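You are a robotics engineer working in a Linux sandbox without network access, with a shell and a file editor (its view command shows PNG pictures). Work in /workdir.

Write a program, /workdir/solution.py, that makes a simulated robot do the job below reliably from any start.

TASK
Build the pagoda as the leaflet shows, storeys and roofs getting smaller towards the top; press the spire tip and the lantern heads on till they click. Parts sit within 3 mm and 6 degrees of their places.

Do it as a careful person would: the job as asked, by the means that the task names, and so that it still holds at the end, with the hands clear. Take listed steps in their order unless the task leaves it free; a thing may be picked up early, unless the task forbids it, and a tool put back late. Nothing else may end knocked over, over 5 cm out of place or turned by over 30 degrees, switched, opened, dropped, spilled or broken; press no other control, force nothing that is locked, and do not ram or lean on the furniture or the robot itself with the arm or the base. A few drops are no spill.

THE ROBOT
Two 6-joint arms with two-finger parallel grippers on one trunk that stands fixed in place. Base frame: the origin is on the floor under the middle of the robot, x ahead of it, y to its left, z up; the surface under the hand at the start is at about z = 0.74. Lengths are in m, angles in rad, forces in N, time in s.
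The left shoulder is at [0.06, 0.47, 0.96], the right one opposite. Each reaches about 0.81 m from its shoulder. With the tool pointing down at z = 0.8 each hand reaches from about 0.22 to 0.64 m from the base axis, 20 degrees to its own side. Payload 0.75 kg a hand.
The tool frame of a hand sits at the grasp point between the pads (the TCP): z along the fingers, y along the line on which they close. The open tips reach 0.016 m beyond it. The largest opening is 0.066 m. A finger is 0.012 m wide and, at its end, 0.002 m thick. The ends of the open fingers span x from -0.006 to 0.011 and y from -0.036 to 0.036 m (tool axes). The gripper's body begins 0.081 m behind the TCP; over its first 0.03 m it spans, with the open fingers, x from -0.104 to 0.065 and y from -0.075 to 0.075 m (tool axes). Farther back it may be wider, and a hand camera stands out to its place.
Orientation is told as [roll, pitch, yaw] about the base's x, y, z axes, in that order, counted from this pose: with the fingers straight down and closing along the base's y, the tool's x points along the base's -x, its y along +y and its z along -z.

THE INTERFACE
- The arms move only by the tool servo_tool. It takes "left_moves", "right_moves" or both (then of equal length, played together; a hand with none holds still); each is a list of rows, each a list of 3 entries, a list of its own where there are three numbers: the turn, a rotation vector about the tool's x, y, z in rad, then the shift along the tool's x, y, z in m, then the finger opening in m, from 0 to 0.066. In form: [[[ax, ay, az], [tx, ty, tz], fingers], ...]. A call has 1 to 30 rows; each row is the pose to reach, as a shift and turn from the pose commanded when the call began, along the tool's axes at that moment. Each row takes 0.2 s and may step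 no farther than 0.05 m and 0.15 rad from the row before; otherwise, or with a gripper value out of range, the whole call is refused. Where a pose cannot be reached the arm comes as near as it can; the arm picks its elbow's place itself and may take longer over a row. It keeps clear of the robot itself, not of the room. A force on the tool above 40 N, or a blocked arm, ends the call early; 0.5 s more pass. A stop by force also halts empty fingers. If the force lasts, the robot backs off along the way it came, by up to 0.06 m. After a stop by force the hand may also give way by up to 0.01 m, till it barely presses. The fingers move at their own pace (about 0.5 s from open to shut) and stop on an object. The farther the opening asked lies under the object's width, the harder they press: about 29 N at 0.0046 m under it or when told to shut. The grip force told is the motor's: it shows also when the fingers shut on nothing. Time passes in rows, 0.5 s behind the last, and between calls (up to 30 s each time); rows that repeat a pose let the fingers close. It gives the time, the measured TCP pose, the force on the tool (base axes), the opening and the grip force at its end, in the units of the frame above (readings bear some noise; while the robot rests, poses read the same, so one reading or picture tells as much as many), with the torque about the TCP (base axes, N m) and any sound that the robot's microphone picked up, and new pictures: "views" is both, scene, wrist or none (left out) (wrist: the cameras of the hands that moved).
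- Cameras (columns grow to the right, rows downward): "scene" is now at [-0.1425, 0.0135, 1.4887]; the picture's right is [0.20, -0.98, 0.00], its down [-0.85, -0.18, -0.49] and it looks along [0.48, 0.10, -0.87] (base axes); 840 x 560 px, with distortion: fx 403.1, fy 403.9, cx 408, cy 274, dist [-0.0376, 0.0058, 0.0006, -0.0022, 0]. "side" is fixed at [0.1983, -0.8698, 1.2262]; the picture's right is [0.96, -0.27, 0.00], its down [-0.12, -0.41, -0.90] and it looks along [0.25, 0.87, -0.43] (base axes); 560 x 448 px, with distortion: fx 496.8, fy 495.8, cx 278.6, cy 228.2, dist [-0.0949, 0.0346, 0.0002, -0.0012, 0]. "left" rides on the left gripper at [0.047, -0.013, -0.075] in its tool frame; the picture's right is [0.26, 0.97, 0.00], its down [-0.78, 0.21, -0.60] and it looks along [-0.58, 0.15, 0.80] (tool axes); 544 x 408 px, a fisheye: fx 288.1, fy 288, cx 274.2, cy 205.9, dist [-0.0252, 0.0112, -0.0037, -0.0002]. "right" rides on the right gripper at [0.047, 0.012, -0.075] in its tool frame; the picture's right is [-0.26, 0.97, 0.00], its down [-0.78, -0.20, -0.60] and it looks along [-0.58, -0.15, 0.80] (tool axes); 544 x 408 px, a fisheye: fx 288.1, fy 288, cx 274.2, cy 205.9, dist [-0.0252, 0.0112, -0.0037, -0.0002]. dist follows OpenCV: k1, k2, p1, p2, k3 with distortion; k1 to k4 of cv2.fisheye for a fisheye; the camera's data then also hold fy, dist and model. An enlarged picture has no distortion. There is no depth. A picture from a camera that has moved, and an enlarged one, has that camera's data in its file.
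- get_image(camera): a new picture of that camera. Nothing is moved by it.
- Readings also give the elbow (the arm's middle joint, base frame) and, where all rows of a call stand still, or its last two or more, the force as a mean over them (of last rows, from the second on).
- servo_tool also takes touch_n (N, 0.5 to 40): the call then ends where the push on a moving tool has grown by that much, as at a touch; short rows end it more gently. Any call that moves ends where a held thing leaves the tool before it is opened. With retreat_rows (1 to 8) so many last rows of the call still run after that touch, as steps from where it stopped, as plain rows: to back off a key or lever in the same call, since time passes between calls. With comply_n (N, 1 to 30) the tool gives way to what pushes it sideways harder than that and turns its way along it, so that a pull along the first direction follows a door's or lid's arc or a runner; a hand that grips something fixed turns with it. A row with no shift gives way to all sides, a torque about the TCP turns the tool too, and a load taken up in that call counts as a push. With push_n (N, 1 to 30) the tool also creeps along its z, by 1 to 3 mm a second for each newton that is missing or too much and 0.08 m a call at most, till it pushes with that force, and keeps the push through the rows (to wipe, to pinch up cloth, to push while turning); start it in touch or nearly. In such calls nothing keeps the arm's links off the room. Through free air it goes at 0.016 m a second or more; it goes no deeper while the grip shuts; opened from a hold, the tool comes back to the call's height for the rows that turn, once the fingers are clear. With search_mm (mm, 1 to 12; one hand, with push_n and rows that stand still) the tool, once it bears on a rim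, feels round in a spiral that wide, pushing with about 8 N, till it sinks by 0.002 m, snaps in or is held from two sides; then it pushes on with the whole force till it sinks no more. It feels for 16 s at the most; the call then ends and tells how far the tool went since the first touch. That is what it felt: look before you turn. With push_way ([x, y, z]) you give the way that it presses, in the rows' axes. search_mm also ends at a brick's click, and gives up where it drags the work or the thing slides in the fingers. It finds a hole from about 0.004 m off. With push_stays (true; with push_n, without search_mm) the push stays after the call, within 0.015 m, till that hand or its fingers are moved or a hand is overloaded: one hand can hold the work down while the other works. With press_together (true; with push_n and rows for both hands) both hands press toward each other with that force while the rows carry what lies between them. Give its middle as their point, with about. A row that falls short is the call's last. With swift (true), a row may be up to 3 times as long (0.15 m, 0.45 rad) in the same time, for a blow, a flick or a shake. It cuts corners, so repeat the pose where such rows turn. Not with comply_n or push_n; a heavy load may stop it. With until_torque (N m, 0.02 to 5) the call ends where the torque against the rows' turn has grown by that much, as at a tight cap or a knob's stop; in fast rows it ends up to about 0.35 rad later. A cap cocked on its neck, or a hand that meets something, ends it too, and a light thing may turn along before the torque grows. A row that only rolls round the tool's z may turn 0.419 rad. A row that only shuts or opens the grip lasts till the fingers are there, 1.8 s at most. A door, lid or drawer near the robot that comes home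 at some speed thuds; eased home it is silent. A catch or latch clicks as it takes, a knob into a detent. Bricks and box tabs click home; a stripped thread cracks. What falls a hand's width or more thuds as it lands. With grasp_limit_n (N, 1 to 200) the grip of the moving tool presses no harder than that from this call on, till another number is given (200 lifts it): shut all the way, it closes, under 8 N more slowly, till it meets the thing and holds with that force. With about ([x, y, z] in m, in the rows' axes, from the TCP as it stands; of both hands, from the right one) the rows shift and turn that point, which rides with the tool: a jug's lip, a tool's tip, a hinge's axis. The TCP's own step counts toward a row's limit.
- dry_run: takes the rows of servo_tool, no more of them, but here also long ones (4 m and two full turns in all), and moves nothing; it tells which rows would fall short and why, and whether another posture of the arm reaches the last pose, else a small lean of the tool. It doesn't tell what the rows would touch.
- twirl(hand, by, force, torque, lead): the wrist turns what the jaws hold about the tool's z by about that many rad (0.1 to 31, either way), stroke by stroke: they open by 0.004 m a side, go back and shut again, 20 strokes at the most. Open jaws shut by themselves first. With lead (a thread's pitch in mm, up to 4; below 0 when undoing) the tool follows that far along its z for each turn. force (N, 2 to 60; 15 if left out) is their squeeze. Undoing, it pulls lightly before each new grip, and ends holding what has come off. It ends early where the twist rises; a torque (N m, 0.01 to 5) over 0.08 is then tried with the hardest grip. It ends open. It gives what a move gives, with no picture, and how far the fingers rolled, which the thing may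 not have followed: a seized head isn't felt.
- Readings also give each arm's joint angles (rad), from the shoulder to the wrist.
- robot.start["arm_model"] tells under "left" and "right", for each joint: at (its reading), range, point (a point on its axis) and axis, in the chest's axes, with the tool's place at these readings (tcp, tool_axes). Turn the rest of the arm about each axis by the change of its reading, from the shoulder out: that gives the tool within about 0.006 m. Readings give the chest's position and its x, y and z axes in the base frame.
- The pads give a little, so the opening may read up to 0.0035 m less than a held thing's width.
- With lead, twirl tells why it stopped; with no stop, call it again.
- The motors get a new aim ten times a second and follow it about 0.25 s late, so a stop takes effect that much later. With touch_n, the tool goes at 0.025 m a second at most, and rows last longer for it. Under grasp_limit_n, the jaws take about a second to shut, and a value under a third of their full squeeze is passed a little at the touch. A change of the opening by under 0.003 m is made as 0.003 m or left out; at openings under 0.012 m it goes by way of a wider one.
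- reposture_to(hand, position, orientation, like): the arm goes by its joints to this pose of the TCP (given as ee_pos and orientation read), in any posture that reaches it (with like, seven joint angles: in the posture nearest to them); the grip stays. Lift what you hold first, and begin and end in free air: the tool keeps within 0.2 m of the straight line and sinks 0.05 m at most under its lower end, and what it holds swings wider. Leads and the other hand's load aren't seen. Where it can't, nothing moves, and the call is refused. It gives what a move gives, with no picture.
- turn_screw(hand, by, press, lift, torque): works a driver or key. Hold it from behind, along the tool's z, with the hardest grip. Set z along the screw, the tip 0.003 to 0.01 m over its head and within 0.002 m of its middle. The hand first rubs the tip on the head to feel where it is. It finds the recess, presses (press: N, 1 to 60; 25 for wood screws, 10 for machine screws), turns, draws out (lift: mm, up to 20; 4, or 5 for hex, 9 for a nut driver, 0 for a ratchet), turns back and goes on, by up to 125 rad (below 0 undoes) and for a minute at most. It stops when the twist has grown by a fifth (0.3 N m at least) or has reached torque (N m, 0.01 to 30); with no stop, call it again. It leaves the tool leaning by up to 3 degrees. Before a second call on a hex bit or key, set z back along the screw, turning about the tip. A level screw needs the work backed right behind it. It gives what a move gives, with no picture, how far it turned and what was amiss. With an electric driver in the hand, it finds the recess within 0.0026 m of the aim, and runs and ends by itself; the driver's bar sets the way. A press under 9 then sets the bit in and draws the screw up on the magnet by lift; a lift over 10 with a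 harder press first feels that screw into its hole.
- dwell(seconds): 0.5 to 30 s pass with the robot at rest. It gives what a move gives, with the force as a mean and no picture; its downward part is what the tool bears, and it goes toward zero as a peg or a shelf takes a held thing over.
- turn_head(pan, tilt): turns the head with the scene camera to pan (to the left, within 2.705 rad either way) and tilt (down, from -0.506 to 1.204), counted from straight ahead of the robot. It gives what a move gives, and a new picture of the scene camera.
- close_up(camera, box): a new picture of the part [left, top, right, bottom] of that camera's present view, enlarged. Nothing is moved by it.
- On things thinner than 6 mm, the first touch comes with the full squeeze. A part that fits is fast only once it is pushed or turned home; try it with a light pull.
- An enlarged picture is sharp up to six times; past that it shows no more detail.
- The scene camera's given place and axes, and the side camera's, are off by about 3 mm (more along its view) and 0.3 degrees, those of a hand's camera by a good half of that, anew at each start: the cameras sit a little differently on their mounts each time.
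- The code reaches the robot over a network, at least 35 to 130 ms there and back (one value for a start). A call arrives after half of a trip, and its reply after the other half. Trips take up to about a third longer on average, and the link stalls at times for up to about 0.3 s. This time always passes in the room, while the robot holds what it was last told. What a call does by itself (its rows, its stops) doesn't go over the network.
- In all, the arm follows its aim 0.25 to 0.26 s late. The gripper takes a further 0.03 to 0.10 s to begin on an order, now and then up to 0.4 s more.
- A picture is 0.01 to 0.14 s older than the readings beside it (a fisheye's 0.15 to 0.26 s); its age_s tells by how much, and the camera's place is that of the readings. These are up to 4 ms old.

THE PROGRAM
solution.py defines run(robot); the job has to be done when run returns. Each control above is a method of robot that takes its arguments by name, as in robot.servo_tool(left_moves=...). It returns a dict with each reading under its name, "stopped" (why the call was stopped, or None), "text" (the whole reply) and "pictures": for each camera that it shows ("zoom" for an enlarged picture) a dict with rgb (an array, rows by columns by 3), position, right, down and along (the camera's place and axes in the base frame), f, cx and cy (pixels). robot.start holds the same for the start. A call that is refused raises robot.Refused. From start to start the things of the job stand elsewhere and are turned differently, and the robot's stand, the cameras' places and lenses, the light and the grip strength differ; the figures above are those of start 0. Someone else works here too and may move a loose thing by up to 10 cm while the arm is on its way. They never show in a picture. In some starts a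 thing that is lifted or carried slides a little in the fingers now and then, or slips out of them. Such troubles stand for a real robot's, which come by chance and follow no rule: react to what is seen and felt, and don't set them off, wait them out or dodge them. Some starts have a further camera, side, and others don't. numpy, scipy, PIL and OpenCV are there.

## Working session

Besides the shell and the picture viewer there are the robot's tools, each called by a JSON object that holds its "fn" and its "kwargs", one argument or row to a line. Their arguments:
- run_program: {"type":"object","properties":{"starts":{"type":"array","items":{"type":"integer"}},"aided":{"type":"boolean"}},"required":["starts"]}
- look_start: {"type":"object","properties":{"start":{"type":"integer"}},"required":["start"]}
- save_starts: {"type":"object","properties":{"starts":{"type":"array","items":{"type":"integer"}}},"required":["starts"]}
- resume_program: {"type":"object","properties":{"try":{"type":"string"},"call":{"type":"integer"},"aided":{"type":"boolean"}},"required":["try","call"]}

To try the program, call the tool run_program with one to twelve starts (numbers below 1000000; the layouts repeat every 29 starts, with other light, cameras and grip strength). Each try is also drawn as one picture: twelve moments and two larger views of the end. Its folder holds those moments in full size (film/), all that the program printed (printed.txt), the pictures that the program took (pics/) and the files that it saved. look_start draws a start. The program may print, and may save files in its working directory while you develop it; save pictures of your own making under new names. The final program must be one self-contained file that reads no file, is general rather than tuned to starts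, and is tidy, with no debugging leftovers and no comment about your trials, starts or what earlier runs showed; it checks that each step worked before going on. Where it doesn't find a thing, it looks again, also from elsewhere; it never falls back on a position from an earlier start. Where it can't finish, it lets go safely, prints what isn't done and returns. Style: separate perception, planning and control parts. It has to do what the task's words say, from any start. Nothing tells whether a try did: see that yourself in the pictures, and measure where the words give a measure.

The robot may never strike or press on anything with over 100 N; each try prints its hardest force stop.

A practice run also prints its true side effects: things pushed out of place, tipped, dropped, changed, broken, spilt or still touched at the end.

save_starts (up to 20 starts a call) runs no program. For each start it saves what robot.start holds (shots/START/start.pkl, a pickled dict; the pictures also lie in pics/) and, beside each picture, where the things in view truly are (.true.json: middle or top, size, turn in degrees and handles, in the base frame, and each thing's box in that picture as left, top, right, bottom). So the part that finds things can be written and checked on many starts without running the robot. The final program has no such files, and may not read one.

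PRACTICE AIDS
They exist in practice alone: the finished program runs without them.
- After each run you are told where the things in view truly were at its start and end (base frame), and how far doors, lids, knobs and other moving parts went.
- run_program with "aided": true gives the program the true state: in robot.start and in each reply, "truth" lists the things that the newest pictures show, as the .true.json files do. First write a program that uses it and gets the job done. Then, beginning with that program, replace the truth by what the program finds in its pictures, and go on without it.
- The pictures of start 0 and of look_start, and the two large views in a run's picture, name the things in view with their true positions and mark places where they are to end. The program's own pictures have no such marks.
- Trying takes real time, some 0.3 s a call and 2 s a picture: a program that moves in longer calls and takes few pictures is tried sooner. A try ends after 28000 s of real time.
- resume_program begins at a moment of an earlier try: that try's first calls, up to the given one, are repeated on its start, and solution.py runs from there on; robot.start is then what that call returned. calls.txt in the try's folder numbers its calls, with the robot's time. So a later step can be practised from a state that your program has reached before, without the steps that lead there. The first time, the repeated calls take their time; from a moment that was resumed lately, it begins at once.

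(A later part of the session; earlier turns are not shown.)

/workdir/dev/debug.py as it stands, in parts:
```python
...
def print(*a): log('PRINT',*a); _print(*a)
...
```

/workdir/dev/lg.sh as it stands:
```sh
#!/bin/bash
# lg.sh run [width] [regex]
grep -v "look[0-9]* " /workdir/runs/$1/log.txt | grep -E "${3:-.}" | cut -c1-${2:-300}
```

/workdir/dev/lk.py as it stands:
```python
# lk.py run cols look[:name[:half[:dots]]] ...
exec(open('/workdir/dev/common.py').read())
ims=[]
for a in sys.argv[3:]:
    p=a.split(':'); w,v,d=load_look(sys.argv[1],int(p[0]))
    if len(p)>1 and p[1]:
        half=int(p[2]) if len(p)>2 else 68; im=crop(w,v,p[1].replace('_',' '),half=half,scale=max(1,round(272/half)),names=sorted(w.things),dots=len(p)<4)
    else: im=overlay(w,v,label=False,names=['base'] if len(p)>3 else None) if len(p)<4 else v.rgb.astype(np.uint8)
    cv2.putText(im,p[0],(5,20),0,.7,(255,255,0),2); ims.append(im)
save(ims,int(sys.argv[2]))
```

{"fn": "run_program", "kwargs": {
  "starts": [2,5,14,17,18,27,22,25],
  "aided": true
}}

```text
start 2: the program ran to its end; ended at 433 s after 282 calls; force stops 0; side effects: none; picture: runs/029_start2/film.png
truly, at the start (base frame, m): pagoda base middle [0.417, 0.104, 0.76], turned -88.0 degrees; stone stairs middle [0.4, -0.108, 0.761], turned 5.0 degrees; first storey middle [0.55, -0.22, 0.758], turned -90.0 degrees; first roof middle [0.555, 0.327, 0.762], turned -99.0 degrees; second storey middle [0.475, -0.05, 0.758], turned -90.0 degrees; second roof middle [0.407, 0.286, 0.762], turned 95.0 degrees; third storey middle [0.509, -0.132, 0.758], turned 72.0 degrees; third roof middle [0.592, 0.471, 0.762], turned -157.0 degrees; fourth storey middle [0.55, -0.05, 0.758], turned -90.0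 degrees; fourth roof middle [0.343, 0.458, 0.762], turned -90.0 degrees; fifth storey middle [0.689, -0.179, 0.752], turned 113.0 degrees; fifth roof middle [0.436, 0.497, 0.765], turned 90.0 degrees; spire middle [0.475, -0.225, 0.777], turned -90.0 degrees; spire ring middle [0.351, -0.1, 0.752], turned 120.0 degrees; spire ring middle [0.407, -0.049, 0.752], turned 92.0 degrees; spire ring middle [0.374, -0.298, 0.746], turned -72.0 degrees
truly, at the end (base frame, m): pagoda base middle [0.417, 0.105, 0.76], turned -89.0 degrees; stone stairs middle [0.4, -0.108, 0.761], turned 5.0 degrees; first storey middle [0.55, -0.22, 0.758], turned -90.0 degrees; first roof middle [0.555, 0.327, 0.762], turned -99.0 degrees; second storey middle [0.475, -0.05, 0.758], turned -90.0 degrees; second roof middle [0.407, 0.286, 0.762], turned 95.0 degrees; third storey middle [0.509, -0.132, 0.758], turned 72.0 degrees; third roof middle [0.592, 0.471, 0.762], turned -157.0 degrees; fourth storey middle [0.55, -0.05, 0.758], turned -90.0 degrees; fourth roof middle [0.343, 0.458, 0.762], turned -90.0 degrees; fifth storey middle [0.443, 0.106, 0.784], turned 1.0 degrees; fifth roof middle [0.436, 0.497, 0.765], turned 90.0 degrees; spire middle [0.475, -0.225, 0.777], turned -90.0 degrees; spire ring middle [0.351, -0.1, 0.752], turned 120.0 degrees; spire ring middle [0.407, -0.049, 0.752], turned 92.0 degrees; spire ring middle [0.374, -0.298, 0.746], turned -72.0 degrees
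The pagoda is built.
calls 282 looks 49 real 741s cpu 70s

start 5: the program ran to its end; ended at 505 s after 332 calls; force stops 0; side effects: none; picture: runs/029_start5/film.png
truly, at the start (base frame, m): pagoda base middle [0.454, 0.11, 0.76], turned -92.0 degrees; stone stairs middle [0.453, -0.306, 0.755], turned -25.0 degrees; first storey middle [0.55, -0.22, 0.758], turned -90.0 degrees; first roof middle [0.557, 0.312, 0.762], turned -90.0 degrees; second storey middle [0.411, -0.045, 0.758], turned 114.0 degrees; second roof middle [0.393, 0.305, 0.762], turned -28.0 degrees; third storey middle [0.475, -0.135, 0.758], turned -90.0 degrees; third roof middle [0.567, 0.458, 0.762], turned -90.0 degrees; fourth storey middle [0.556, -0.067, 0.758], turned 129.0 degrees; fourth roof middle [0.343, 0.458, 0.762], turned -90.0 degrees; fifth storey middle [0.692, -0.192, 0.752], turned 69.0 degrees; fifth roof middle [0.453, 0.458, 0.765], turned -90.0 degrees; spire middle [0.475, -0.225, 0.777], turned -90.0 degrees; spire ring middle [0.333, -0.057, 0.752], turned -113.0 degrees; spire ring middle [0.277, -0.309, 0.746], turned -133.0 degrees; spire ring middle [0.398, -0.285, 0.746], turned -88.0 degrees
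truly, at the end (base frame, m): pagoda base middle [0.454, 0.11, 0.76], turned -92.0 degrees; stone stairs middle [0.453, -0.306, 0.755], turned -25.0 degrees; first storey middle [0.55, -0.22, 0.758], turned -90.0 degrees; first roof middle [0.557, 0.312, 0.762], turned -90.0 degrees; second storey middle [0.411, -0.045, 0.758], turned 114.0 degrees; second roof middle [0.393, 0.305, 0.762], turned -28.0 degrees; third storey middle [0.475, -0.135, 0.758], turned -90.0 degrees; third roof middle [0.567, 0.458, 0.762], turned -90.0 degrees; fourth storey middle [0.556, -0.067, 0.758], turned 129.0 degrees; fourth roof middle [0.343, 0.458, 0.762], turned -90.0 degrees; fifth storey middle [0.479, 0.109, 0.784], turned -2.0 degrees; fifth roof middle [0.453, 0.458, 0.765], turned -90.0 degrees; spire middle [0.475, -0.225, 0.777], turned -90.0 degrees; spire ring middle [0.333, -0.057, 0.752], turned -113.0 degrees; spire ring middle [0.277, -0.309, 0.746], turned -133.0 degrees; spire ring middle [0.398, -0.285, 0.746], turned -88.0 degrees
The pagoda is built.
calls 332 looks 57 real 832s cpu 91s

start 14: the program ran to its end; ended at 552 s after 325 calls; force stops 0; side effects: none; picture: runs/029_start14/film.png
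truly, at the start (base frame, m): pagoda base middle [0.462, 0.19, 0.76], turned -82.0 degrees; stone stairs middle [0.367, 0.001, 0.761], turned 170.0 degrees; first storey middle [0.55, -0.17, 0.758], turned -90.0 degrees; first roof middle [0.552, 0.379, 0.762], turned -95.0 degrees; second storey middle [0.475, 0.0, 0.758], turned -90.0 degrees; second roof middle [0.413, 0.386, 0.762], turned -95.0 degrees; third storey middle [0.475, -0.085, 0.758], turned -90.0 degrees; third roof middle [0.574, 0.523, 0.762], turned -95.0 degrees; fourth storey middle [0.55, 0.0, 0.758], turned -90.0 degrees; fourth roof middle [0.351, 0.542, 0.762], turned -95.0 degrees; fifth storey middle [0.577, -0.071, 0.758], turned 76.0 degrees; fifth roof middle [0.454, 0.562, 0.765], turned -179.0 degrees; spire middle [0.475, -0.175, 0.777], turned -90.0 degrees; spire ring middle [0.544, -0.262, 0.746], turned -44.0 degrees; spire ring middle [0.4, -0.055, 0.752], turned -90.0 degrees; spire ring middle [0.44, -0.24, 0.746], turned 64.0 degrees
truly, at the end (base frame, m): pagoda base middle [0.462, 0.19, 0.76], turned -82.0 degrees; stone stairs middle [0.367, 0.001, 0.761], turned 170.0 degrees; first storey middle [0.55, -0.17, 0.758], turned -90.0 degrees; first roof middle [0.552, 0.379, 0.762], turned -95.0 degrees; second storey middle [0.475, 0.0, 0.758], turned -90.0 degrees; second roof middle [0.413, 0.386, 0.762], turned -95.0 degrees; third storey middle [0.475, -0.085, 0.758], turned -90.0 degrees; third roof middle [0.574, 0.523, 0.762], turned -95.0 degrees; fourth storey middle [0.486, 0.194, 0.784], turned 98.0 degrees; fourth roof middle [0.351, 0.542, 0.762], turned -95.0 degrees; fifth storey middle [0.577, -0.071, 0.758], turned 76.0 degrees; fifth roof middle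 [0.454, 0.562, 0.765], turned -179.0 degrees; spire middle [0.475, -0.175, 0.777], turned -90.0 degrees; spire ring middle [0.544, -0.262, 0.746], turned -44.0 degrees; spire ring middle [0.4, -0.055, 0.752], turned -90.0 degrees; spire ring middle [0.44, -0.24, 0.746], turned 64.0 degrees
The pagoda is built.
calls 325 looks 59 real 861s cpu 85s

start 17: the program ran to its end; ended at 504 s after 347 calls; force stops 0; side effects: none; picture: runs/029_start17/film.png
truly, at the start (base frame, m): pagoda base middle [0.374, 0.255, 0.76], turned -93.0 degrees; stone stairs middle [0.273, 0.081, 0.761], turned -83.0 degrees; first storey middle [0.511, -0.044, 0.758], turned -11.0 degrees; first roof middle [0.515, 0.446, 0.762], turned 0.0 degrees; second storey middle [0.425, 0.1, 0.758], turned -90.0 degrees; second roof middle [0.321, 0.44, 0.762], turned -100.0 degrees; third storey middle [0.425, 0.015, 0.758], turned -90.0 degrees; third roof middle [0.519, 0.59, 0.762], turned -94.0 degrees; fourth storey middle [0.498, 0.042, 0.758], turned -103.0 degrees; fourth roof middle [0.296, 0.623, 0.762], turned -73.0 degrees; fifth storey middle [0.618, -0.032, 0.752], turned -140.0 degrees; fifth roof middle [0.405, 0.599, 0.765], turned -94.0 degrees; spire middle [0.425, -0.075, 0.777], turned -90.0 degrees; spire ring middle [0.35, 0.1, 0.752], turned -90.0 degrees; spire ring middle [0.371, 0.045, 0.752], turned 96.0 degrees; spire ring middle [0.35, -0.01, 0.752], turned -90.0 degrees
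truly, at the end (base frame, m): pagoda base middle [0.374, 0.255, 0.76], turned -93.0 degrees; stone stairs middle [0.273, 0.081, 0.761], turned -83.0 degrees; first storey middle [0.511, -0.044, 0.758], turned -11.0 degrees; first roof middle [0.515, 0.446, 0.762], turned 0.0 degrees; second storey middle [0.425, 0.1, 0.758], turned -90.0 degrees; second roof middle [0.321, 0.44, 0.762], turned -100.0 degrees; third storey middle [0.425, 0.015, 0.758], turned -90.0 degrees; third roof middle [0.519, 0.59, 0.762], turned -94.0 degrees; fourth storey middle [0.498, 0.042, 0.758], turned -103.0 degrees; fourth roof middle [0.296, 0.623, 0.762], turned -73.0 degrees; fifth storey middle [0.399, 0.254, 0.784], turned -2.0 degrees; fifth roof middle [0.405, 0.599, 0.765], turned -94.0 degrees; spire middle [0.425, -0.075, 0.777], turned -90.0 degrees; spire ring middle [0.35, 0.1, 0.752], turned -90.0 degrees; spire ring middle [0.371, 0.045, 0.752], turned 96.0 degrees; spire ring middle [0.35, -0.01, 0.752], turned -90.0 degrees
Trouble: no grip brings the post 2 to its seat.
Trouble: no grip brings the post 2 to its seat.
Trouble: no grip brings the post 2 to its seat.
Trouble: no grip brings the post 2 to its seat.
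The pagoda is built.
calls 347 looks 58 real 868s cpu 96s

start 18: the program ran to its end; ended at 486 s after 309 calls; force stops 0; side effects: none; picture: runs/029_start18/film.png
truly, at the start (base frame, m): pagoda base middle [0.413, 0.111, 0.76], turned -83.0 degrees; stone stairs middle [0.31, -0.076, 0.761], turned 135.0 degrees; first storey middle [0.55, -0.22, 0.758], turned -90.0 degrees; first roof middle [0.582, 0.302, 0.762], turned 165.0 degrees; second storey middle [0.475, -0.05, 0.758], turned -90.0 degrees; second roof middle [0.413, 0.344, 0.762], turned 10.0 degrees; third storey middle [0.475, -0.135, 0.758], turned -90.0 degrees; third roof middle [0.579, 0.446, 0.762], turned -163.0 degrees; fourth storey middle [0.675, -0.156, 0.752], turned 29.0 degrees; fourth roof middle [0.343, 0.458, 0.762], turned -90.0 degrees; fifth storey middle [0.544, -0.12, 0.758], turned -70.0 degrees; fifth roof middle [0.468, 0.596, 0.759], turned 2.0 degrees; spire middle [0.475, -0.225, 0.777], turned -90.0 degrees; spire ring middle [0.4, -0.05, 0.752], turned -90.0 degrees; spire ring middle [0.385, -0.118, 0.752], turned -130.0 degrees; spire ring middle [0.425, -0.219, 0.752], turned -136.0 degrees
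truly, at the end (base frame, m): pagoda base middle [0.413, 0.111, 0.76], turned -84.0 degrees; stone stairs middle [0.31, -0.076, 0.761], turned 135.0 degrees; first storey middle [0.55, -0.22, 0.758], turned -90.0 degrees; first roof middle [0.582, 0.302, 0.762], turned 165.0 degrees; second storey middle [0.475, -0.05, 0.758], turned -90.0 degrees; second roof middle [0.413, 0.344, 0.762], turned 10.0 degrees; third storey middle [0.475, -0.135, 0.758], turned -90.0 degrees; third roof middle [0.579, 0.446, 0.762], turned -163.0 degrees; fourth storey middle [0.438, 0.114, 0.784], turned -84.0 degrees; fourth roof middle [0.343, 0.458, 0.762], turned -90.0 degrees; fifth storey middle [0.544, -0.12, 0.758], turned -70.0 degrees; fifth roof middle [0.468, 0.596, 0.759], turned 2.0 degrees; spire middle [0.475, -0.225, 0.777], turned -90.0 degrees; spire ring middle [0.4, -0.05, 0.752], turned -90.0 degrees; spire ring middle [0.385, -0.118, 0.752], turned -130.0 degrees; spire ring middle [0.425, -0.219, 0.752], turned -136.0 degrees
The pagoda is built.
calls 309 looks 53 real 786s cpu 66s

start 27: the program ran to its end; ended at 627 s after 441 calls; force stops 0; side effects: none; picture: runs/029_start27/film.png
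truly, at the start (base frame, m): pagoda base middle [0.424, 0.065, 0.76], turned -95.0 degrees; stone stairs middle [0.355, -0.14, 0.761], turned -1.0 degrees; first storey middle [0.715, -0.231, 0.752], turned 58.0 degrees; first roof middle [0.56, 0.25, 0.762], turned -92.0 degrees; second storey middle [0.475, -0.1, 0.758], turned -90.0 degrees; second roof middle [0.421, 0.251, 0.762], turned -92.0 degrees; third storey middle [0.483, -0.355, 0.752], turned -17.0 degrees; third roof middle [0.66, 0.409, 0.757], turned -155.0 degrees; fourth storey middle [0.55, -0.1, 0.758], turned -90.0 degrees; fourth roof middle [0.334, 0.442, 0.762], turned 169.0 degrees; fifth storey middle [0.545, -0.172, 0.758], turned 23.0 degrees; fifth roof middle [0.517, 0.484, 0.759], turned 177.0 degrees; spire middle [0.475, -0.275, 0.777], turned -90.0 degrees; spire ring middle [0.304, -0.356, 0.746], turned -123.0 degrees; spire ring middle [0.4, -0.155, 0.752], turned -90.0 degrees; spire ring middle [0.445, -0.292, 0.752], turned -3.0 degrees
truly, at the end (base frame, m): pagoda base middle [0.423, 0.063, 0.76], turned -94.0 degrees; stone stairs middle [0.355, -0.14, 0.761], turned -1.0 degrees; first storey middle [0.449, 0.062, 0.784], turned 86.0 degrees; first roof middle [0.56, 0.25, 0.762], turned -92.0 degrees; second storey middle [0.475, -0.1, 0.758], turned -90.0 degrees; second roof middle [0.421, 0.251, 0.762], turned -92.0 degrees; third storey middle [0.483, -0.355, 0.752], turned -17.0 degrees; third roof middle [0.66, 0.409, 0.757], turned -155.0 degrees; fourth storey middle [0.55, -0.1, 0.758], turned -90.0 degrees; fourth roof middle [0.334, 0.442, 0.762], turned 169.0 degrees; fifth storey middle [0.545, -0.172, 0.758], turned 23.0 degrees; fifth roof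 middle [0.517, 0.484, 0.759], turned 177.0 degrees; spire middle [0.475, -0.275, 0.777], turned -90.0 degrees; spire ring middle [0.304, -0.356, 0.746], turned -123.0 degrees; spire ring middle [0.4, -0.155, 0.752], turned -90.0 degrees; spire ring middle [0.445, -0.292, 0.752], turned -3.0 degrees
Trouble: the head 2 leans.
Trouble: the head 2 leans.
Trouble: the storey 1 isn't where it was.
The pagoda is built.
calls 441 looks 67 real 1031s cpu 94s

start 22: the program ran to its end; ended at 545 s after 374 calls; force stops 0; side effects: none; picture: runs/029_start22/film.png
truly, at the start (base frame, m): pagoda base middle [0.435, 0.161, 0.76], turned -92.0 degrees; stone stairs middle [0.314, -0.249, 0.755], turned -176.0 degrees; first storey middle [0.55, -0.165, 0.758], turned -91.0 degrees; first roof middle [0.563, 0.348, 0.762], turned -92.0 degrees; second storey middle [0.478, 0.007, 0.758], turned -91.0 degrees; second roof middle [0.424, 0.351, 0.762], turned -92.0 degrees; third storey middle [0.476, -0.078, 0.758], turned -91.0 degrees; third roof middle [0.579, 0.494, 0.762], turned -92.0 degrees; fourth storey middle [0.553, 0.005, 0.758], turned -91.0 degrees; fourth roof middle [0.354, 0.483, 0.762], turned -168.0 degrees; fifth storey middle [0.572, -0.066, 0.758], turned -35.0 degrees; fifth roof middle [0.465, 0.499, 0.765], turned -92.0 degrees; spire middle [0.475, -0.168, 0.777], turned -91.0 degrees; spire ring middle [0.396, -0.263, 0.746], turned -95.0 degrees; spire ring middle [0.42, -0.006, 0.752], turned 151.0 degrees; spire ring middle [0.393, -0.09, 0.752], turned -139.0 degrees
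truly, at the end (base frame, m): pagoda base middle [0.435, 0.162, 0.76], turned -92.0 degrees; stone stairs middle [0.314, -0.249, 0.755], turned -176.0 degrees; first storey middle [0.55, -0.165, 0.758], turned -91.0 degrees; first roof middle [0.563, 0.348, 0.762], turned -92.0 degrees; second storey middle [0.477, 0.007, 0.758], turned -91.0 degrees; second roof middle [0.424, 0.351, 0.762], turned -92.0 degrees; third storey middle [0.476, -0.078, 0.758], turned -91.0 degrees; third roof middle [0.579, 0.494, 0.762], turned -92.0 degrees; fourth storey middle [0.46, 0.16, 0.784], turned -92.0 degrees; fourth roof middle [0.354, 0.483, 0.762], turned -168.0 degrees; fifth storey middle [0.572, -0.066, 0.758], turned -35.0 degrees; fifth roof middle [0.465, 0.499, 0.765], turned -92.0 degrees; spire middle [0.475, -0.168, 0.777], turned -91.0 degrees; spire ring middle [0.396, -0.263, 0.746], turned -95.0 degrees; spire ring middle [0.42, -0.006, 0.752], turned 151.0 degrees; spire ring middle [0.393, -0.09, 0.752], turned -139.0 degrees
The pagoda is built.
calls 374 looks 69 real 891s cpu 82s

start 25: the program ran to its end; ended at 503 s after 356 calls; force stops 0; side effects: none; picture: runs/029_start25/film.png
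truly, at the start (base frame, m): pagoda base middle [0.455, 0.221, 0.76], turned -95.0 degrees; stone stairs middle [0.368, -0.212, 0.755], turned -90.0 degrees; first storey middle [0.55, -0.12, 0.758], turned -90.0 degrees; first roof middle [0.559, 0.404, 0.762], turned -90.0 degrees; second storey middle [0.468, 0.062, 0.758], turned -83.0 degrees; second roof middle [0.42, 0.401, 0.762], turned -90.0 degrees; third storey middle [0.475, -0.035, 0.758], turned -90.0 degrees; third roof middle [0.57, 0.55, 0.762], turned -90.0 degrees; fourth storey middle [0.55, 0.05, 0.758], turned -90.0 degrees; fourth roof middle [0.326, 0.573, 0.762], turned 96.0 degrees; fifth storey middle [0.641, -0.052, 0.752], turned 21.0 degrees; fifth roof middle [0.432, 0.634, 0.759], turned 164.0 degrees; spire middle [0.475, -0.125, 0.777], turned -90.0 degrees; spire ring middle [0.4, 0.05, 0.752], turned -90.0 degrees; spire ring middle [0.324, 0.056, 0.752], turned 16.0 degrees; spire ring middle [0.386, -0.086, 0.752], turned 122.0 degrees
truly, at the end (base frame, m): pagoda base middle [0.456, 0.221, 0.76], turned -95.0 degrees; stone stairs middle [0.368, -0.212, 0.755], turned -90.0 degrees; first storey middle [0.55, -0.12, 0.758], turned -90.0 degrees; first roof middle [0.559, 0.404, 0.762], turned -90.0 degrees; second storey middle [0.468, 0.062, 0.758], turned -83.0 degrees; second roof middle [0.42, 0.401, 0.762], turned -90.0 degrees; third storey middle [0.475, -0.035, 0.758], turned -90.0 degrees; third roof middle [0.57, 0.55, 0.762], turned -90.0 degrees; fourth storey middle [0.55, 0.05, 0.758], turned -90.0 degrees; fourth roof middle [0.326, 0.573, 0.762], turned 96.0 degrees; fifth storey middle [0.641, -0.052, 0.752], turned 21.0 degrees; fifth roof middle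 [0.432, 0.634, 0.759], turned 164.0 degrees; spire middle [0.475, -0.125, 0.777], turned -90.0 degrees; spire ring middle [0.4, 0.05, 0.752], turned -90.0 degrees; spire ring middle [0.324, 0.056, 0.752], turned 16.0 degrees; spire ring middle [0.386, -0.086, 0.752], turned 122.0 degrees
Trouble: no grip brings the storey 5 to its seat.
Trouble: no grip brings the storey 5 to its seat.
Trouble: no grip brings the storey 5 to its seat.
Trouble: no grip brings the storey 5 to its seat.
Trouble: no grip brings the storey 5 to its seat.
Trouble: no grip brings the storey 5 to its seat.
Trouble: no grip brings the storey 5 to its seat.
Traceback (most recent call last):
  File "solution.py", line 2153, in run
    b.build(); b.finish()
    ~~~~~~~^^
  File "solution.py", line 1702, in build
    self.attempt(self.recover)
    ~~~~~~~~~~~~^^^^^^^^^^^^^^
  File "solution.py", line 1706, in attempt
    action(*arguments)
    ~~~~~~^^^^^^^^^^^^
  File "solution.py", line 2036, in <lambda>
    old=getattr(cls,name); setattr(cls,name,lambda self,*a,**k:f(old,self,*a,**k))
                                                               ~^^^^^^^^^^^^^^^^^
  File "solution.py", line 2136, in _
    if RECOVERS[0]>MAX_RECOVER: raise SystemError('too many recoveries')
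                                ^^^^^^^^^^^^^^^^^^^^^^^^^^^^^^^^^^^^^^^^
SystemError: too many recoveries

calls 356 looks 56 real 854s cpu 92s
```

```bash
cd /workdir; for s in 2 5 14 17 18 27 22 25; do echo "== $s"; dev/lg.sh 029_start$s 2000 | awk '/MOUNT head|PRESS/{p=1} /PICK|RECOVER|PUT_DOWN/{p=0} p' | grep -v -E "approach|REPLY" | sed -E 's/^\[ *([0-9]+) +[0-9]+\]/\1/; s/truth err None//; s/ q\[.*//' | python -c "
import sys,re
for l in sys.stdin:
    l=l.rstrip()
    if ' press ' in l or ' lower ' in l:
        it=re.findall(r'\[(\S+) (\S+) (\S+)\](-?\d+)(\*?)',l)
        print(l.split()[0],l.split()[1],' '.join('%.0f/%.1f/%s%s'%((float(a)**2+float(b)**2)**.5,float(c),f,s) for a,b,c,f,s in it))
    else: print(l)
"; done
```

```text
== 2
108 MOUNT head 1 left [353. 162. 799.] lean0 o36
121 lower 2/-14.0/4 0/-13.6/7 3/-13.4/7
129 lower 1/-13.1/3 2/-11.8/4 1/-10.9/6 2/-10.0/8
144 press 2/5.0/8 1/4.8/7 0/4.5/8 0/4.1/10 0/3.4/12 2/-0.3/12* 2/-0.5/12* 2/-0.7/13* 1/-0.7/12* 0/-1.5/14* 1/-2.9/16* 2/-3.3/16* 2/-3.4/12* 1/-3.3/9* 1/-3.2/5*
149   seat head 1 [-0.1 0.9 0.3] tilt 1.4
173 MOUNT head 2 right [354.  34. 798.] lean14 o36
190 lower 1/-14.8/2 1/-12.1/3 1/-10.9/4 0/-10.5/5 0/-9.9/6 1/-8.6/7 0/-7.8/9
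199 press 2/-1.5/11* 2/-1.5/10* 0/-1.5/9* 1/-1.8/13* 1/-2.6/14* 1/-2.6/14* 1/-2.6/14* 1/-2.5/11* 0/-2.2/7*
204   seat head 2 [0.9 -0.3 0.4] tilt 0.8
== 5
103 MOUNT head 1 left [397. 170. 797.] lean15 o36
118 lower 1/-13.5/2 1/-12.8/6 1/-12.7/8
126 lower 1/-11.7/2 1/-9.5/4 1/-8.7/6 0/-8.0/8
129 press 0/2.0/10 1/-0.5/9 1/-0.5/8
134   seat head 1 [-0.2 0.6 1.4] tilt 3.6
134 PRESS head 1
160 press 1/5.1/-2 0/5.0/0 0/5.0/1 2/4.4/4 2/4.3/4 1/4.4/4 1/4.4/5 0/4.1/8 3/1.8/11* 1/1.8/11* 0/2.0/14* 0/1.9/16* 0/1.9/15* 0/1.9/15* 0/1.7/13* 1/1.5/10* 1/1.8/4*
165   seat head 1 [0.9 0.4 -0.3] tilt 1.7
188 MOUNT head 2 right [387.  48. 800.] lean14 o36
205 lower 1/-12.8/1 1/-11.5/4 1/-11.2/4 2/-10.9/4 3/-10.2/7
217 press 1/4.8/9 1/4.7/9 1/4.7/8 1/4.7/7 1/4.5/10 1/4.1/12 2/3.4/13 0/3.4/11 2/2.7/14 0/2.4/14 1/2.8/9 1/2.9/5
222   seat head 2 [-0.1 0.1 4.6] tilt 1.8
222 PRESS head 2
251 press 1/7.3/-1 1/6.9/1 0/6.7/2 2/6.3/4 1/6.0/5 1/5.7/8 1/5.6/11 1/5.5/14 0/5.1/16 1/5.0/18 2/1.0/19* 2/0.9/19* 1/1.0/19* 0/1.0/14* 1/1.0/10* 0/1.1/7*
256   seat head 2 [-0.9 -0.2 -0.7] tilt 2.1
== 14
124 MOUNT head 1 left [393. 241. 798.] lean15 o36
138 lower 0/-14.4/3 1/-11.4/4 0/-10.2/6 1/-9.6/8
148 press 1/4.0/9 1/1.8/9 1/0.7/10* 2/-1.5/12* 1/-2.0/16* 1/-2.1/14* 1/-2.1/14* 1/-2.1/16* 0/-2.1/10* 1/-2.3/6*
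153   seat head 1 [-0.2 -0.4 -0.2] tilt 0.9
195 MOUNT head 2 left [405. 115. 798.] lean0 o36
209 lower 0/-14.3/2 0/-12.2/4 0/-11.4/6 2/-11.1/8
217 lower 1/-12.9/3 1/-10.9/4 1/-10.9/6 1/-10.4/9
225 press 1/5.3/9 0/4.8/10 1/4.2/12 0/3.3/16 0/3.3/17 0/3.2/15 0/3.2/11 0/3.2/8
230   seat head 2 [-0.8 -0.4 3.5] tilt 2.2
230 PRESS head 2
251 press 0/6.2/6 1/6.1/9 0/4.5/11 2/2.2/13* 1/2.0/12* 1/1.2/15* 1/1.4/13* 0/1.0/17* 0/1.0/16* 0/1.0/14* 1/1.0/11* 1/1.3/5*
256   seat head 2 [-0.6 -0.9 -0.4] tilt 1.7
== 17
130 MOUNT head 1 left [316. 319. 798.] lean15 o36
143 lower 0/-15.1/2 0/-12.3/2 0/-10.7/5 0/-10.0/9
151 press 1/4.6/11 1/3.1/12 1/2.6/13 1/2.5/14 1/2.5/14 0/2.4/12 0/2.4/9 0/2.5/4
156   seat head 1 [-0.1 0.3 3.4] tilt 4.2
156 PRESS head 1
188 press 2/5.8/-2 0/5.9/-2 1/6.2/-1 0/5.9/-1 0/5.9/0 1/5.8/3 1/5.5/6 0/5.3/9 1/5.3/11 1/5.2/13 0/4.8/15 2/2.7/11* 3/1.7/11* 2/1.5/12* 1/1.2/10* 0/1.1/13* 0/1.0/14* 0/1.0/14* 0/1.0/14* 0/1.0/17* 2/0.8/16* 1/1.0/9* 1/1.2/7*
193   seat head 1 [0.9 -0.2 -0.6] tilt 1.7
206 MOUNT head 2 left [311. 195. 796.] lean30 o36
222 lower 1/-14.8/2 1/-12.4/3 0/-10.8/7 0/-10.4/8
227 press 0/5.1/12 0/4.5/13 0/4.5/14 0/4.2/15 1/4.2/8
232   seat head 2 [0.7 -0.2 4.8] tilt 1.4
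232 PRESS head 2
261 press 1/8.2/0 1/8.2/0 1/8.1/1 1/7.8/3 0/7.6/4 1/7.5/6 1/7.3/9 0/7.1/11 0/6.8/14 1/6.6/15 1/6.2/17 1/5.7/21 3/1.1/17* 3/1.4/18* 2/1.4/16* 0/1.3/14* 1/1.3/10* 1/1.6/6*
266   seat head 2 [-0.3 -0.3 -0.0] tilt 1.5
== 18
93 MOUNT head 1 left [344. 165. 798.] lean0 o36
110 lower 1/-14.1/1 1/-12.1/4 1/-11.5/6 0/-10.8/8
115 press 0/5.3/11 1/4.2/13 1/4.2/14 1/4.1/14 1/4.2/8
120   seat head 1 [0.1 0.9 4.8] tilt 1.8
120 PRESS head 1
145 press 1/7.4/-1 1/6.9/2 1/6.6/6 1/6.9/6 1/6.7/6 0/6.2/10 1/6.1/10 0/5.6/16 4/1.6/13* 3/1.4/13* 0/1.3/12* 0/0.6/16* 1/0.5/14* 0/0.3/15* 1/0.4/11* 1/0.8/8*
150   seat head 1 [0.5 0.4 -0.5] tilt 1.9
165 MOUNT head 2 right [345.  42. 799.] lean15 o36
178 lower 2/-11.4/5 2/-11.3/3 3/-10.4/5 2/-10.1/8
186 press 1/4.6/6 0/4.3/9 0/4.1/10 0/3.6/14 0/3.6/14 1/3.6/14 0/3.6/9 1/3.5/7
191   seat head 2 [-0.7 0.3 4.4] tilt 0.9
191 PRESS head 2
227 press 2/7.5/0 1/7.4/0 1/7.4/1 1/6.5/5 2/6.3/7 1/6.0/8 1/5.8/10 1/5.5/12 1/4.8/14 1/4.3/18 0/4.0/19 3/-1.9/20* 3/-1.8/20* 0/1.3/4* 0/1.0/10* 1/0.6/13* 1/0.6/15* 2/0.6/12* 0/0.7/8*
232   seat head 2 [0.2 1.1 -0.4] tilt 1.3
== 27
109 MOUNT head 1 left [360. 128. 800.] lean0 o36
125 lower 2/-12.6/1 1/-11.2/6 1/-11.4/6 1/-11.1/10
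133 lower 0/-13.4/3 0/-11.1/3 1/-10.9/6 2/-10.9/8
144 press 1/5.3/9 1/5.3/10 2/4.1/10 2/1.1/7 2/0.6/8 1/0.9/7 0/0.5/10 1/0.1/13 1/-0.0/14 1/-0.0/11 0/0.2/8
149   seat head 1 [-2.4 0.1 3.9] tilt 6.8
149 PRESS head 1
183 press 4/5.8/2 1/5.9/3 1/5.9/1 1/5.9/2 1/6.0/2 1/6.2/3 1/6.2/4 1/6.0/6 1/5.9/8 1/5.0/11 2/4.1/10 2/4.1/11 1/4.2/11 1/4.0/13 1/0.5/12* 1/1.1/12* 0/0.9/15* 0/0.9/16* 0/0.9/15* 1/1.0/14* 1/1.2/8*
188   seat head 1 [-0.0 0.9 -0.8] tilt 1.3
203 MOUNT head 2 right [346.   6. 798.] lean15 o36
219 lower 1/-13.8/2 0/-11.5/2 0/-10.7/4 0/-10.1/5 1/-9.8/6 1/-9.4/8
226 press 1/4.2/9 0/3.9/9 0/3.5/10 0/2.9/12 3/-1.9/12 3/-1.8/10 1/-1.9/7
231   seat head 2 [-0.1 0.7 1.6] tilt 3.8
231 PRESS head 2
259 press 1/3.1/2 1/3.0/4 1/2.5/8 1/2.2/11 2/1.1/11* 2/1.1/11* 0/1.0/11* 0/0.6/13* 0/0.4/16* 0/0.4/16* 1/0.3/17* 1/0.6/10* 0/0.7/9* 1/1.0/6*
264   seat head 2 [0.2 -1.0 -0.8] tilt 5.1
264 PRINT Trouble: the head 2 leans.
275 PRESS head 2
306 press 2/0.8/-1* 1/0.9/0* 1/0.9/1* 1/0.8/2* 1/0.1/7* 2/0.2/7* 0/-0.1/9* 0/-0.4/10* 1/-0.9/12* 1/-0.0/3* 1/-0.1/8* 1/-0.3/12* 1/-0.6/16* 1/-0.7/16* 1/-0.7/17* 1/-0.4/10* 1/-0.5/8* 1/-0.3/4*
311   seat head 2 [-2.5 0.1 -1.2] tilt 5.6
311 PRINT Trouble: the head 2 leans.
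322 PRESS head 2
351 press 3/1.8/-1* 1/2.1/0* 1/2.0/0* 1/2.0/0* 1/1.5/0* 1/1.3/1* 1/1.3/2* 1/1.3/1* 0/0.3/5* 0/-0.2/8* 1/-0.4/10* 2/-0.4/14* 0/-0.5/13* 0/-0.6/15* 0/-0.7/15* 1/-0.9/16* 0/-0.6/12* 0/-0.5/8*
356   seat head 2 [0.4 0.7 -1.6] tilt 1.8
== 22
139 MOUNT head 1 left [372. 227. 798.] lean15 o36
153 lower 1/-14.5/2 1/-13.2/6 1/-12.9/9
159 lower 1/-12.7/6 1/-12.6/9
166 lower 1/-13.0/3 1/-13.0/6 1/-12.7/8
172 lower 1/-12.5/8 1/-12.4/11
179 lower 1/-13.0/5 1/-12.8/7 1/-12.6/12
186 lower 1/-11.9/3 1/-10.3/6 0/-10.3/9
192 press 0/4.9/10 0/4.3/14 0/4.2/13 0/4.3/14 1/4.3/9 1/4.3/7
197   seat head 1 [0.1 -0.4 5.4] tilt 0.6
197 PRESS head 1
224 press 1/8.0/1 1/7.9/3 1/8.2/4 1/8.0/6 1/7.8/8 1/7.5/12 2/6.1/14 1/6.1/13 0/5.9/13 0/5.7/16 1/5.1/18 1/4.9/20 2/1.1/19* 2/1.1/19* 1/0.8/18* 0/0.8/16* 0/0.9/10* 1/0.9/7*
229   seat head 1 [0.2 -0.0 -0.4] tilt 1.5
245 MOUNT head 2 right [363.  93. 797.] lean30 o36
264 lower 0/-14.3/3 1/-11.9/5 1/-11.3/5 2/-11.0/5 2/-10.9/6 1/-10.1/9
270 press 1/3.6/11 0/3.3/14 0/3.1/14 0/2.8/13 0/2.8/9 0/2.8/5
275   seat head 2 [-0.4 0.3 4.2] tilt 1.1
275 PRESS head 2
304 press 0/6.7/1 0/6.8/4 0/6.7/5 0/6.7/8 0/6.6/11 1/6.4/11 0/6.3/15 3/2.0/13* 2/1.8/14* 2/1.7/14* 1/1.5/13* 0/1.6/17* 1/1.6/12* 0/1.7/8*
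309   seat head 2 [0.1 -1.1 -0.5] tilt 2.2
== 25
161 MOUNT head 1 left [396. 288. 800.] lean0 o36
179 lower 0/-14.7/3 1/-12.4/2 1/-10.9/5 1/-10.4/7
186 press 0/4.7/10 1/4.5/12 0/3.5/14 0/3.5/13 0/3.5/13 0/3.4/12 0/3.5/5
191   seat head 1 [-0.8 0.6 3.8] tilt 0.7
191 PRESS head 1
218 press 1/7.1/0 1/7.0/3 1/7.0/3 1/6.9/6 1/6.7/10 1/6.6/11 1/5.9/12 1/5.8/14 1/5.7/15 1/5.1/16 1/5.1/16 1/4.2/14 5/0.4/17* 3/0.3/17* 2/0.2/15* 1/0.4/14* 0/0.7/10* 0/0.8/6*
223   seat head 1 [0.6 1.2 -0.9] tilt 2.6
234 MOUNT head 2 left [385. 164. 800.] lean0 o36
253 lower 0/-14.2/3 0/-11.7/3 1/-11.0/5 2/-11.2/6 2/-11.0/11
262 press 2/6.0/11 1/5.7/12 1/5.6/9 1/5.5/10 0/5.4/12 2/3.5/13 2/3.4/14 2/3.4/15 0/2.2/5
267   seat head 2 [-2.1 -1.5 5.8] tilt 7.5
267 PRESS head 2
301 press 5/8.0/2 3/8.0/3 2/8.4/1 1/8.4/2 1/8.4/2 1/8.3/3 1/8.3/4 1/8.3/5 0/8.0/6 1/7.9/9 2/7.5/12 1/6.8/12 0/6.5/14 0/6.3/16 1/6.0/18 1/5.4/20 2/5.1/21 1/4.7/20 1/4.6/20 1/1.4/20* 1/0.9/19* 1/0.9/19* 1/1.0/15* 1/1.1/10* 0/1.2/7*
306   seat head 2 [1.0 -0.6 -0.4] tilt 2.6
306 PRINT Trouble: no grip brings the storey 5 to its seat.
```

```bash
cd /workdir; dev/lg.sh 029_start17 260 | grep -v approach | head -30; echo; dev/lg.sh 029_start27 260 | grep -v approach | tail -22; python dev/ng.py 029_start25 306 storey_5 | cut -c1-250
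```

```text
[  13   158] SURVEY missing [] 40s
[  13   160] PICK post 1 left [255. -35. 781.] lean15 o23 q[-1.11  0.81  1.28 -0.29  0.97 -1.81]
[  27   209]   grasp w-1.3 [-0.5 1.5 0.8 -0.7 0.1 0.3]
[  28   213] MOUNT post 1 left [321. 317. 780.] lean15 o23 q[-0.5   0.4   2.09 -0.06  0.9  -0.14]
[  43   249]   lower [0.2 -0.4 -10.3]2 [0.6 -0.4 -6.5]3 [0.9 -0.5 -3.4]7 [0.9 -0.5 -3.4]11 tilt [-0.1 -0.2 0.1]
[  48   258]   seat post 1 [-0.4 -0.5 0.2] tilt 0.1 truth err None
[  48   261] PRINT Trouble: no grip brings the post 2 to its seat.
[  48   261] RECOVER
[  58   279] SURVEY missing [] 2s
[  58   282] PRINT Trouble: no grip brings the post 2 to its seat.
[  58   282] RECOVER
[  66   296] SURVEY missing [] 2s
[  66   298] PRINT Trouble: no grip brings the post 2 to its seat.
[  66   298] RECOVER
[  74   313] SURVEY missing [] 2s
[  74   316] PRINT Trouble: no grip brings the post 2 to its seat.
[  74   316] RECOVER
[  82   328] SURVEY missing [] 3s
[  82   329] PICK post 2 left [380. -65. 778.] lean30 o23 q[-1.14  0.94  1.1   0.5   0.75  2.11]
[  95   358]   grasp w-1.3 [-0.3 -0.8 0.4 0.3 -0.2 0.3]
[  96   361] MOUNT post 2 left [314. 189. 778.] lean30 o23 q[-0.78  0.73  1.54 -0.1   1.39 -0.16]
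[ 114   408]   lower [0.2 -0.1 -10.2]2 [-0.2 -0.0 -5.8]2 [-0.3 -0.0 -3.8]8 [-0.2 0.0 -3.8]12 tilt [0.0 -0.2 0.0]
[ 119   417]   seat post 2 [-0.3 -0.2 0.6] tilt 0.3 truth err None
[ 119   418] PICK head 1 left [300. 539. 767.] lean15 o36 q[0.23 0.34 2.31 0.09 0.76 0.18]
[ 129   437]   grasp w-1.7 [-0.8 -1.0 0.1 -0.0 -0.1 0.0]
[ 130   441] MOUNT head 1 left [316. 319. 798.] lean15 o36 q[-0.46  0.33  2.13 -0.13  0.92 -0.32]
[ 143   474]   lower [0.1 -0.2 -15.1]2 [-0.2 -0.0 -12.3]2 [-0.2 -0.3 -10.7]5 [-0.5 -0.0 -10.0]9 tilt [0.0 -0.0 -0.2]
[ 151   489]   press w23.3 [0.5 -0.1 4.6]11 [-0.5 0.6 3.1]12 [-0.8 0.7 2.6]13 [-0.5 0.3 2.5]14 [-0.5 0.2 2.5]14 [-0.3 0.1 2.4]12 [-0.3 0.0 2.4]9 [-0.4 0.0 2.5]4
[ 156   500]   seat head 1 [-0.1 0.3 3.4] tilt 4.2 truth err None
[ 156   500] PRESS head 1

[ 311   792] RECOVER
[ 322   809] SURVEY missing [] 2s
[ 322   809] PRESS head 2
[ 351   855]   press w7.2 [1.1 -2.9 1.8]-1* [-0.7 0.2 2.1]0* [0.9 -1.0 2.0]0* [0.9 -1.0 2.0]0* [0.5 -0.5 1.5]0* [-1.0 0.8 1.3]1* [-1.0 0.8 1.3]2* [-0.7 0.3 1.3]1* [0.4 0.1 0.3]5* [0.4 0.0 -0.2]8* [-0.5 0.6 -0.4]10* [-1.4 1.3 -0.4]14* [0.1 -0.1 -0.5]13* [0.4 0.
[ 356   863]   seat head 2 [0.4 0.7 -1.6] tilt 1.8 truth err None
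[ 359   873] PICK storey 1 right [ 710. -236.  762.] lean45 o66 q[ 0.23  1.15  0.86  0.8   0.61 -1.16] skew -10
[ 374   893]   grasp w-0.5 [-0.5 -1.7 0.7 0.1 -0.5 0.4]
[ 376   899] PUT_DOWN storey 1 right [ 426. -440.  762.] lean45 o66 q[-0.27  0.7   1.84  0.76  1.16 -2.55]
[ 383   925]   lower [-2.1 1.6 -11.8]1 [-0.5 0.4 -9.3]2 [-2.2 0.6 -7.7]8 [-2.4 0.7 -7.6]9 tilt [0.1 0.3 0.1]
[ 387   934] PICK storey 1 right [ 436. -435.  759.] lean30 o66 q[ 0.13  0.78  1.52 -0.06  1.36 -0.09]
[ 390   944] PRINT Trouble: the storey 1 isn't where it was.
[ 390   944] RECOVER
[ 400   956] SURVEY missing [] 3s
[ 400   957] PICK storey 1 right [ 526. -441.  759.] lean30 o66 q[-0.14  0.82  1.44  0.54  1.15  0.92]
[ 412   973]   grasp w-1.1 [1.0 -0.7 0.5 0.0 0.0 0.2]
[ 413   975] MOUNT storey 1 right [447.  53. 791.] lean30 o66 q[0.84 1.02 0.9  0.43 0.84 2.26]
[ 426  1008]   lower [0.2 1.1 -10.6]2 [-0.2 0.7 -6.4]2 [-0.6 -0.2 -4.6]8 [-0.6 -0.3 -4.5]10 tilt [-0.3 0.2 -0.2]
[ 430  1015]   seat storey 1 [-0.2 0.1 0.9] tilt 1.1 truth err ('[-1.0 -2.2 0.0 -0.2]', 0)
[ 430  1015] RECOVER
[ 441  1031] SURVEY missing [] 2s
[ 441  1031] PRINT The pagoda is built.
[ 441  1031] PRINT calls 441 looks 67 real 1031s cpu 94s
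cost inf [] 0.3849349021911621
storey 5 [ 0.64  -0.053  0.74 ] 21.626246184242515 base [0.454 0.22  0.741]
  near storey 1 0.113 [ 0.549 -0.121  0.746] 0.0
  near storey 4 0.137 [0.549 0.049 0.746] -0.0
  near storey 5 0.0 [ 0.64  -0.053  0.74 ] 22.0
state 0 final [0.612   inf] posture [0.319   inf]
    left 0.3 lean 15.0 [0.32 0.35 2.15 0.07 0.91 0.18] [{}, {'self': np.float64(2.9)}]
    left 0.4 lean 1.0 [ 0.37  0.21  2.34 -0.01  0.6   0.28] [{}, {'self': np.float64(2.9)}]
    left 0.4 lean 1.0 [ 0.38  0.21  2.35 -0.01  0.59 -1.28] [{}, {'self': np.float64(2.9)}]
    left 0.4 lean 1.0 [ 0.36  0.2   2.36 -0.01  0.59  1.84] [{}, {'self': np.float64(2.9)}]
    left 0.4 lean 15.0 [ 0.55  0.27  2.28 -0.36  0.75 -0.83] [{}, {'self': np.float64(2.9)}]
    left 0.6 lean 15.0 [0.17 0.21 2.4  0.48 0.58 1.24] [{}, {'self': np.float64(2.9)}]
state 1 final [inf inf] posture [  inf 4.564]
    right 4.6 lean 45.0 [ 0.69  1.15  0.86 -0.55  0.42 -2.41] [{'table': np.float64(1.0), 'storey 1': np.float64(-22.2), 'spire': np.float64(-7.1), 'parts tray': np.float64(-6.9)}, {'table': np.float64(1.0), 'storey 1': np.float64(-22.2), 'spire': np
    right 5.8 lean 45.0 [ 0.69  1.16  0.82 -0.51  0.45  0.69] [{'storey 1': np.float64(-5.1)}, {'storey 1': np.float64(-5.1), 'self': np.float64(2.9)}]
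    right 6.8 lean 60.0 [ 0.71  1.13  1.07 -1.86  0.3  -1.1 ] [{'table': np.float64(-36.6), 'storey 3': np.float64(2.2), 'storey 1': np.float64(-21.0), 'spire': np.float64(-8.0), 'parts tray': np.float64(-35.9)}, {'table': np.float64(-36.6), 'storey 
    right 9.5 lean 60.0 [ 0.7   1.13  1.06 -1.8   0.29  1.98] [{'table': np.float64(-2.5), 'storey 1': np.float64(-27.2), 'spire': np.float64(-1.5), 'parts tray': np.float64(-8.0)}, {'table': np.float64(-2.5), 'storey 1': np.float64(-27.2), 'spire': 
```

```bash
cd /workdir; python dev/ng.py 029_start17 48 post_2 | sed 's/np.float64//g' | cut -c1-250; python dev/lk.py 029_start17 2 1:post_2:50 1:post_2:50:n
```

```text
cost inf [] 0.27231669425964355
post 2 [0.517 0.376 0.752] 0.25784068213066735 base [0.377 0.253 0.74 ]
  near post 2 0.0 [0.517 0.376 0.752] 0.0
  near roof 1 0.066 [0.516 0.442 0.747] 90.0
state 0 final [0.549 4.822] posture [0.28  3.404]
    left 0.3 lean 15.0 [-0.84  0.56  1.77 -0.    1.07 -0.  ] [{}, {'self': (3.1)}]
    left 0.3 lean 15.0 [-0.84  0.57  1.77 -0.    1.06 -0.  ] [{}, {'self': (3.2)}]
    left 0.3 lean 15.0 [-0.88  0.56  1.78  0.06  1.06  0.18] [{}, {'self': (3.0)}]
    left 0.3 lean 15.0 [-0.88  0.56  1.78  0.06  1.05  0.18] [{}, {'self': (3.2)}]
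    left 0.3 lean 15.0 [-0.8   0.56  1.78 -0.07  1.06 -0.19] [{}, {'self': (3.0)}]
    left 0.3 lean 15.0 [-0.8   0.56  1.78 -0.07  1.05 -0.19] [{}, {'self': (3.2)}]
    right 3.4 lean 45.0 [1.14 1.09 0.92 0.63 0.46 2.28] [{'stairs': (-16.6)}, {'stairs': (-16.6), 'self': (3.2)}]
    right 3.5 lean 45.0 [1.14 1.1  0.91 0.62 0.47 2.29] [{'stairs': (-17.4)}, {'stairs': (-17.4), 'self': (3.0)}]
    right 3.5 lean 45.0 [ 1.28  1.07  0.96 -0.53  0.4  -2.44] [{'stairs': (0.4)}, {'stairs': (0.4), 'self': (3.0)}]
    right 3.6 lean 45.0 [ 1.27  1.08  0.95 -0.52  0.4  -2.45] [{'stairs': (-0.4)}, {'stairs': (-0.4), 'self': (3.0)}]
    right 4.2 lean 45.0 [ 1.34  1.15  0.79 -0.73  0.65 -2.06] [{'body': (-12.2)}, {'self': (3.2), 'body': (-12.2)}]
    right 4.4 lean 45.0 [ 1.34  1.16  0.77 -0.72  0.65 -2.07] [{'body': (-10.9)}, {'self': (3.0), 'body': (-10.9)}]
state 1 final [inf inf] posture [0.239   inf]
    left 0.2 lean 0.0 [-0.19  0.75  1.44  0.    0.95 -0.19] [{'roof 1': (-2.0), 'roof tray': (3.6)}, {'roof 1': (-1.5), 'roof tray': (3.5), 'self': (3.4)}]
    left 0.2 lean 0.0 [-0.19  0.76  1.44  0.    0.95 -0.19] [{'roof 1': (-1.6), 'roof tray': (1.1)}, {'roof 1': (-1.6), 'roof tray': (1.0), 'self': (3.2)}]
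    left 0.5 lean 15.0 [-0.17  0.94  1.09 -0.04  1.37 -0.16] [{'leaflet': (2.0), 'roof 1': (-2.2), 'roof tray': (2.5)}, {'leaflet': (2.0), 'roof 1': (-1.8), 'roof tray': (2.5), 'self': (3.1)}]
    left 0.5 lean 15.0 [-0.17  0.94  1.09 -0.04  1.37 -0.16] [{'leaflet': (0.5), 'roof 1': (-2.7), 'roof tray': (0.1)}, {'leaflet': (0.5), 'roof 1': (-2.2), 'roof tray': (0.1), 'self': (3.2)}]
    left 0.8 lean 15.0 [-0.22  0.62  1.72  0.11  0.54 -0.3 ] [{'roof 1': (-2.2), 'roof tray': (2.2)}, {'roof 1': (-1.8), 'roof tray': (2.2), 'self': (3.1)}]
    left 0.8 lean 15.0 [-0.22  0.63  1.71  0.11  0.54 -0.3 ] [{'roof 1': (-2.6), 'roof tray': (-0.2)}, {'roof 1': (-2.0), 'roof tray': (-0.2), 'self': (3.2)}]Traceback (most recent call last):
  File "/workdir/dev/lk.py", line 7, in <module>
    half=int(p[2]) if len(p)>2 else 68; im=crop(w,v,p[1].replace('_',' '),half=half,scale=max(1,round(272/half)),names=sorted(w.things),dots=len(p)<4)
                                           ~~~~^^^^^^^^^^^^^^^^^^^^^^^^^^^^^^^^^^^^^^^^^^^^^^^^^^^^^^^^^^^^^^^^^^^^^^^^^^^^^^^^^^^^^^^^^^^^^^^^^^^^^^^
  File "<string>", line 25, in crop
  File "/workdir/src/s2_perception.py", line 234, in relative
    pose = invert(self.pose(origin)) @ self.pose(name)
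                                       ~~~~~~~~~^^^^^^
  File "/workdir/src/s2_perception.py", line 219, in pose
    return np.eye(4) if name is None else self.pose(self.parent[name]) @ self.local[name]
                                                    ~~~~~~~~~~~^^^^^^
KeyError: 'post 2'
```

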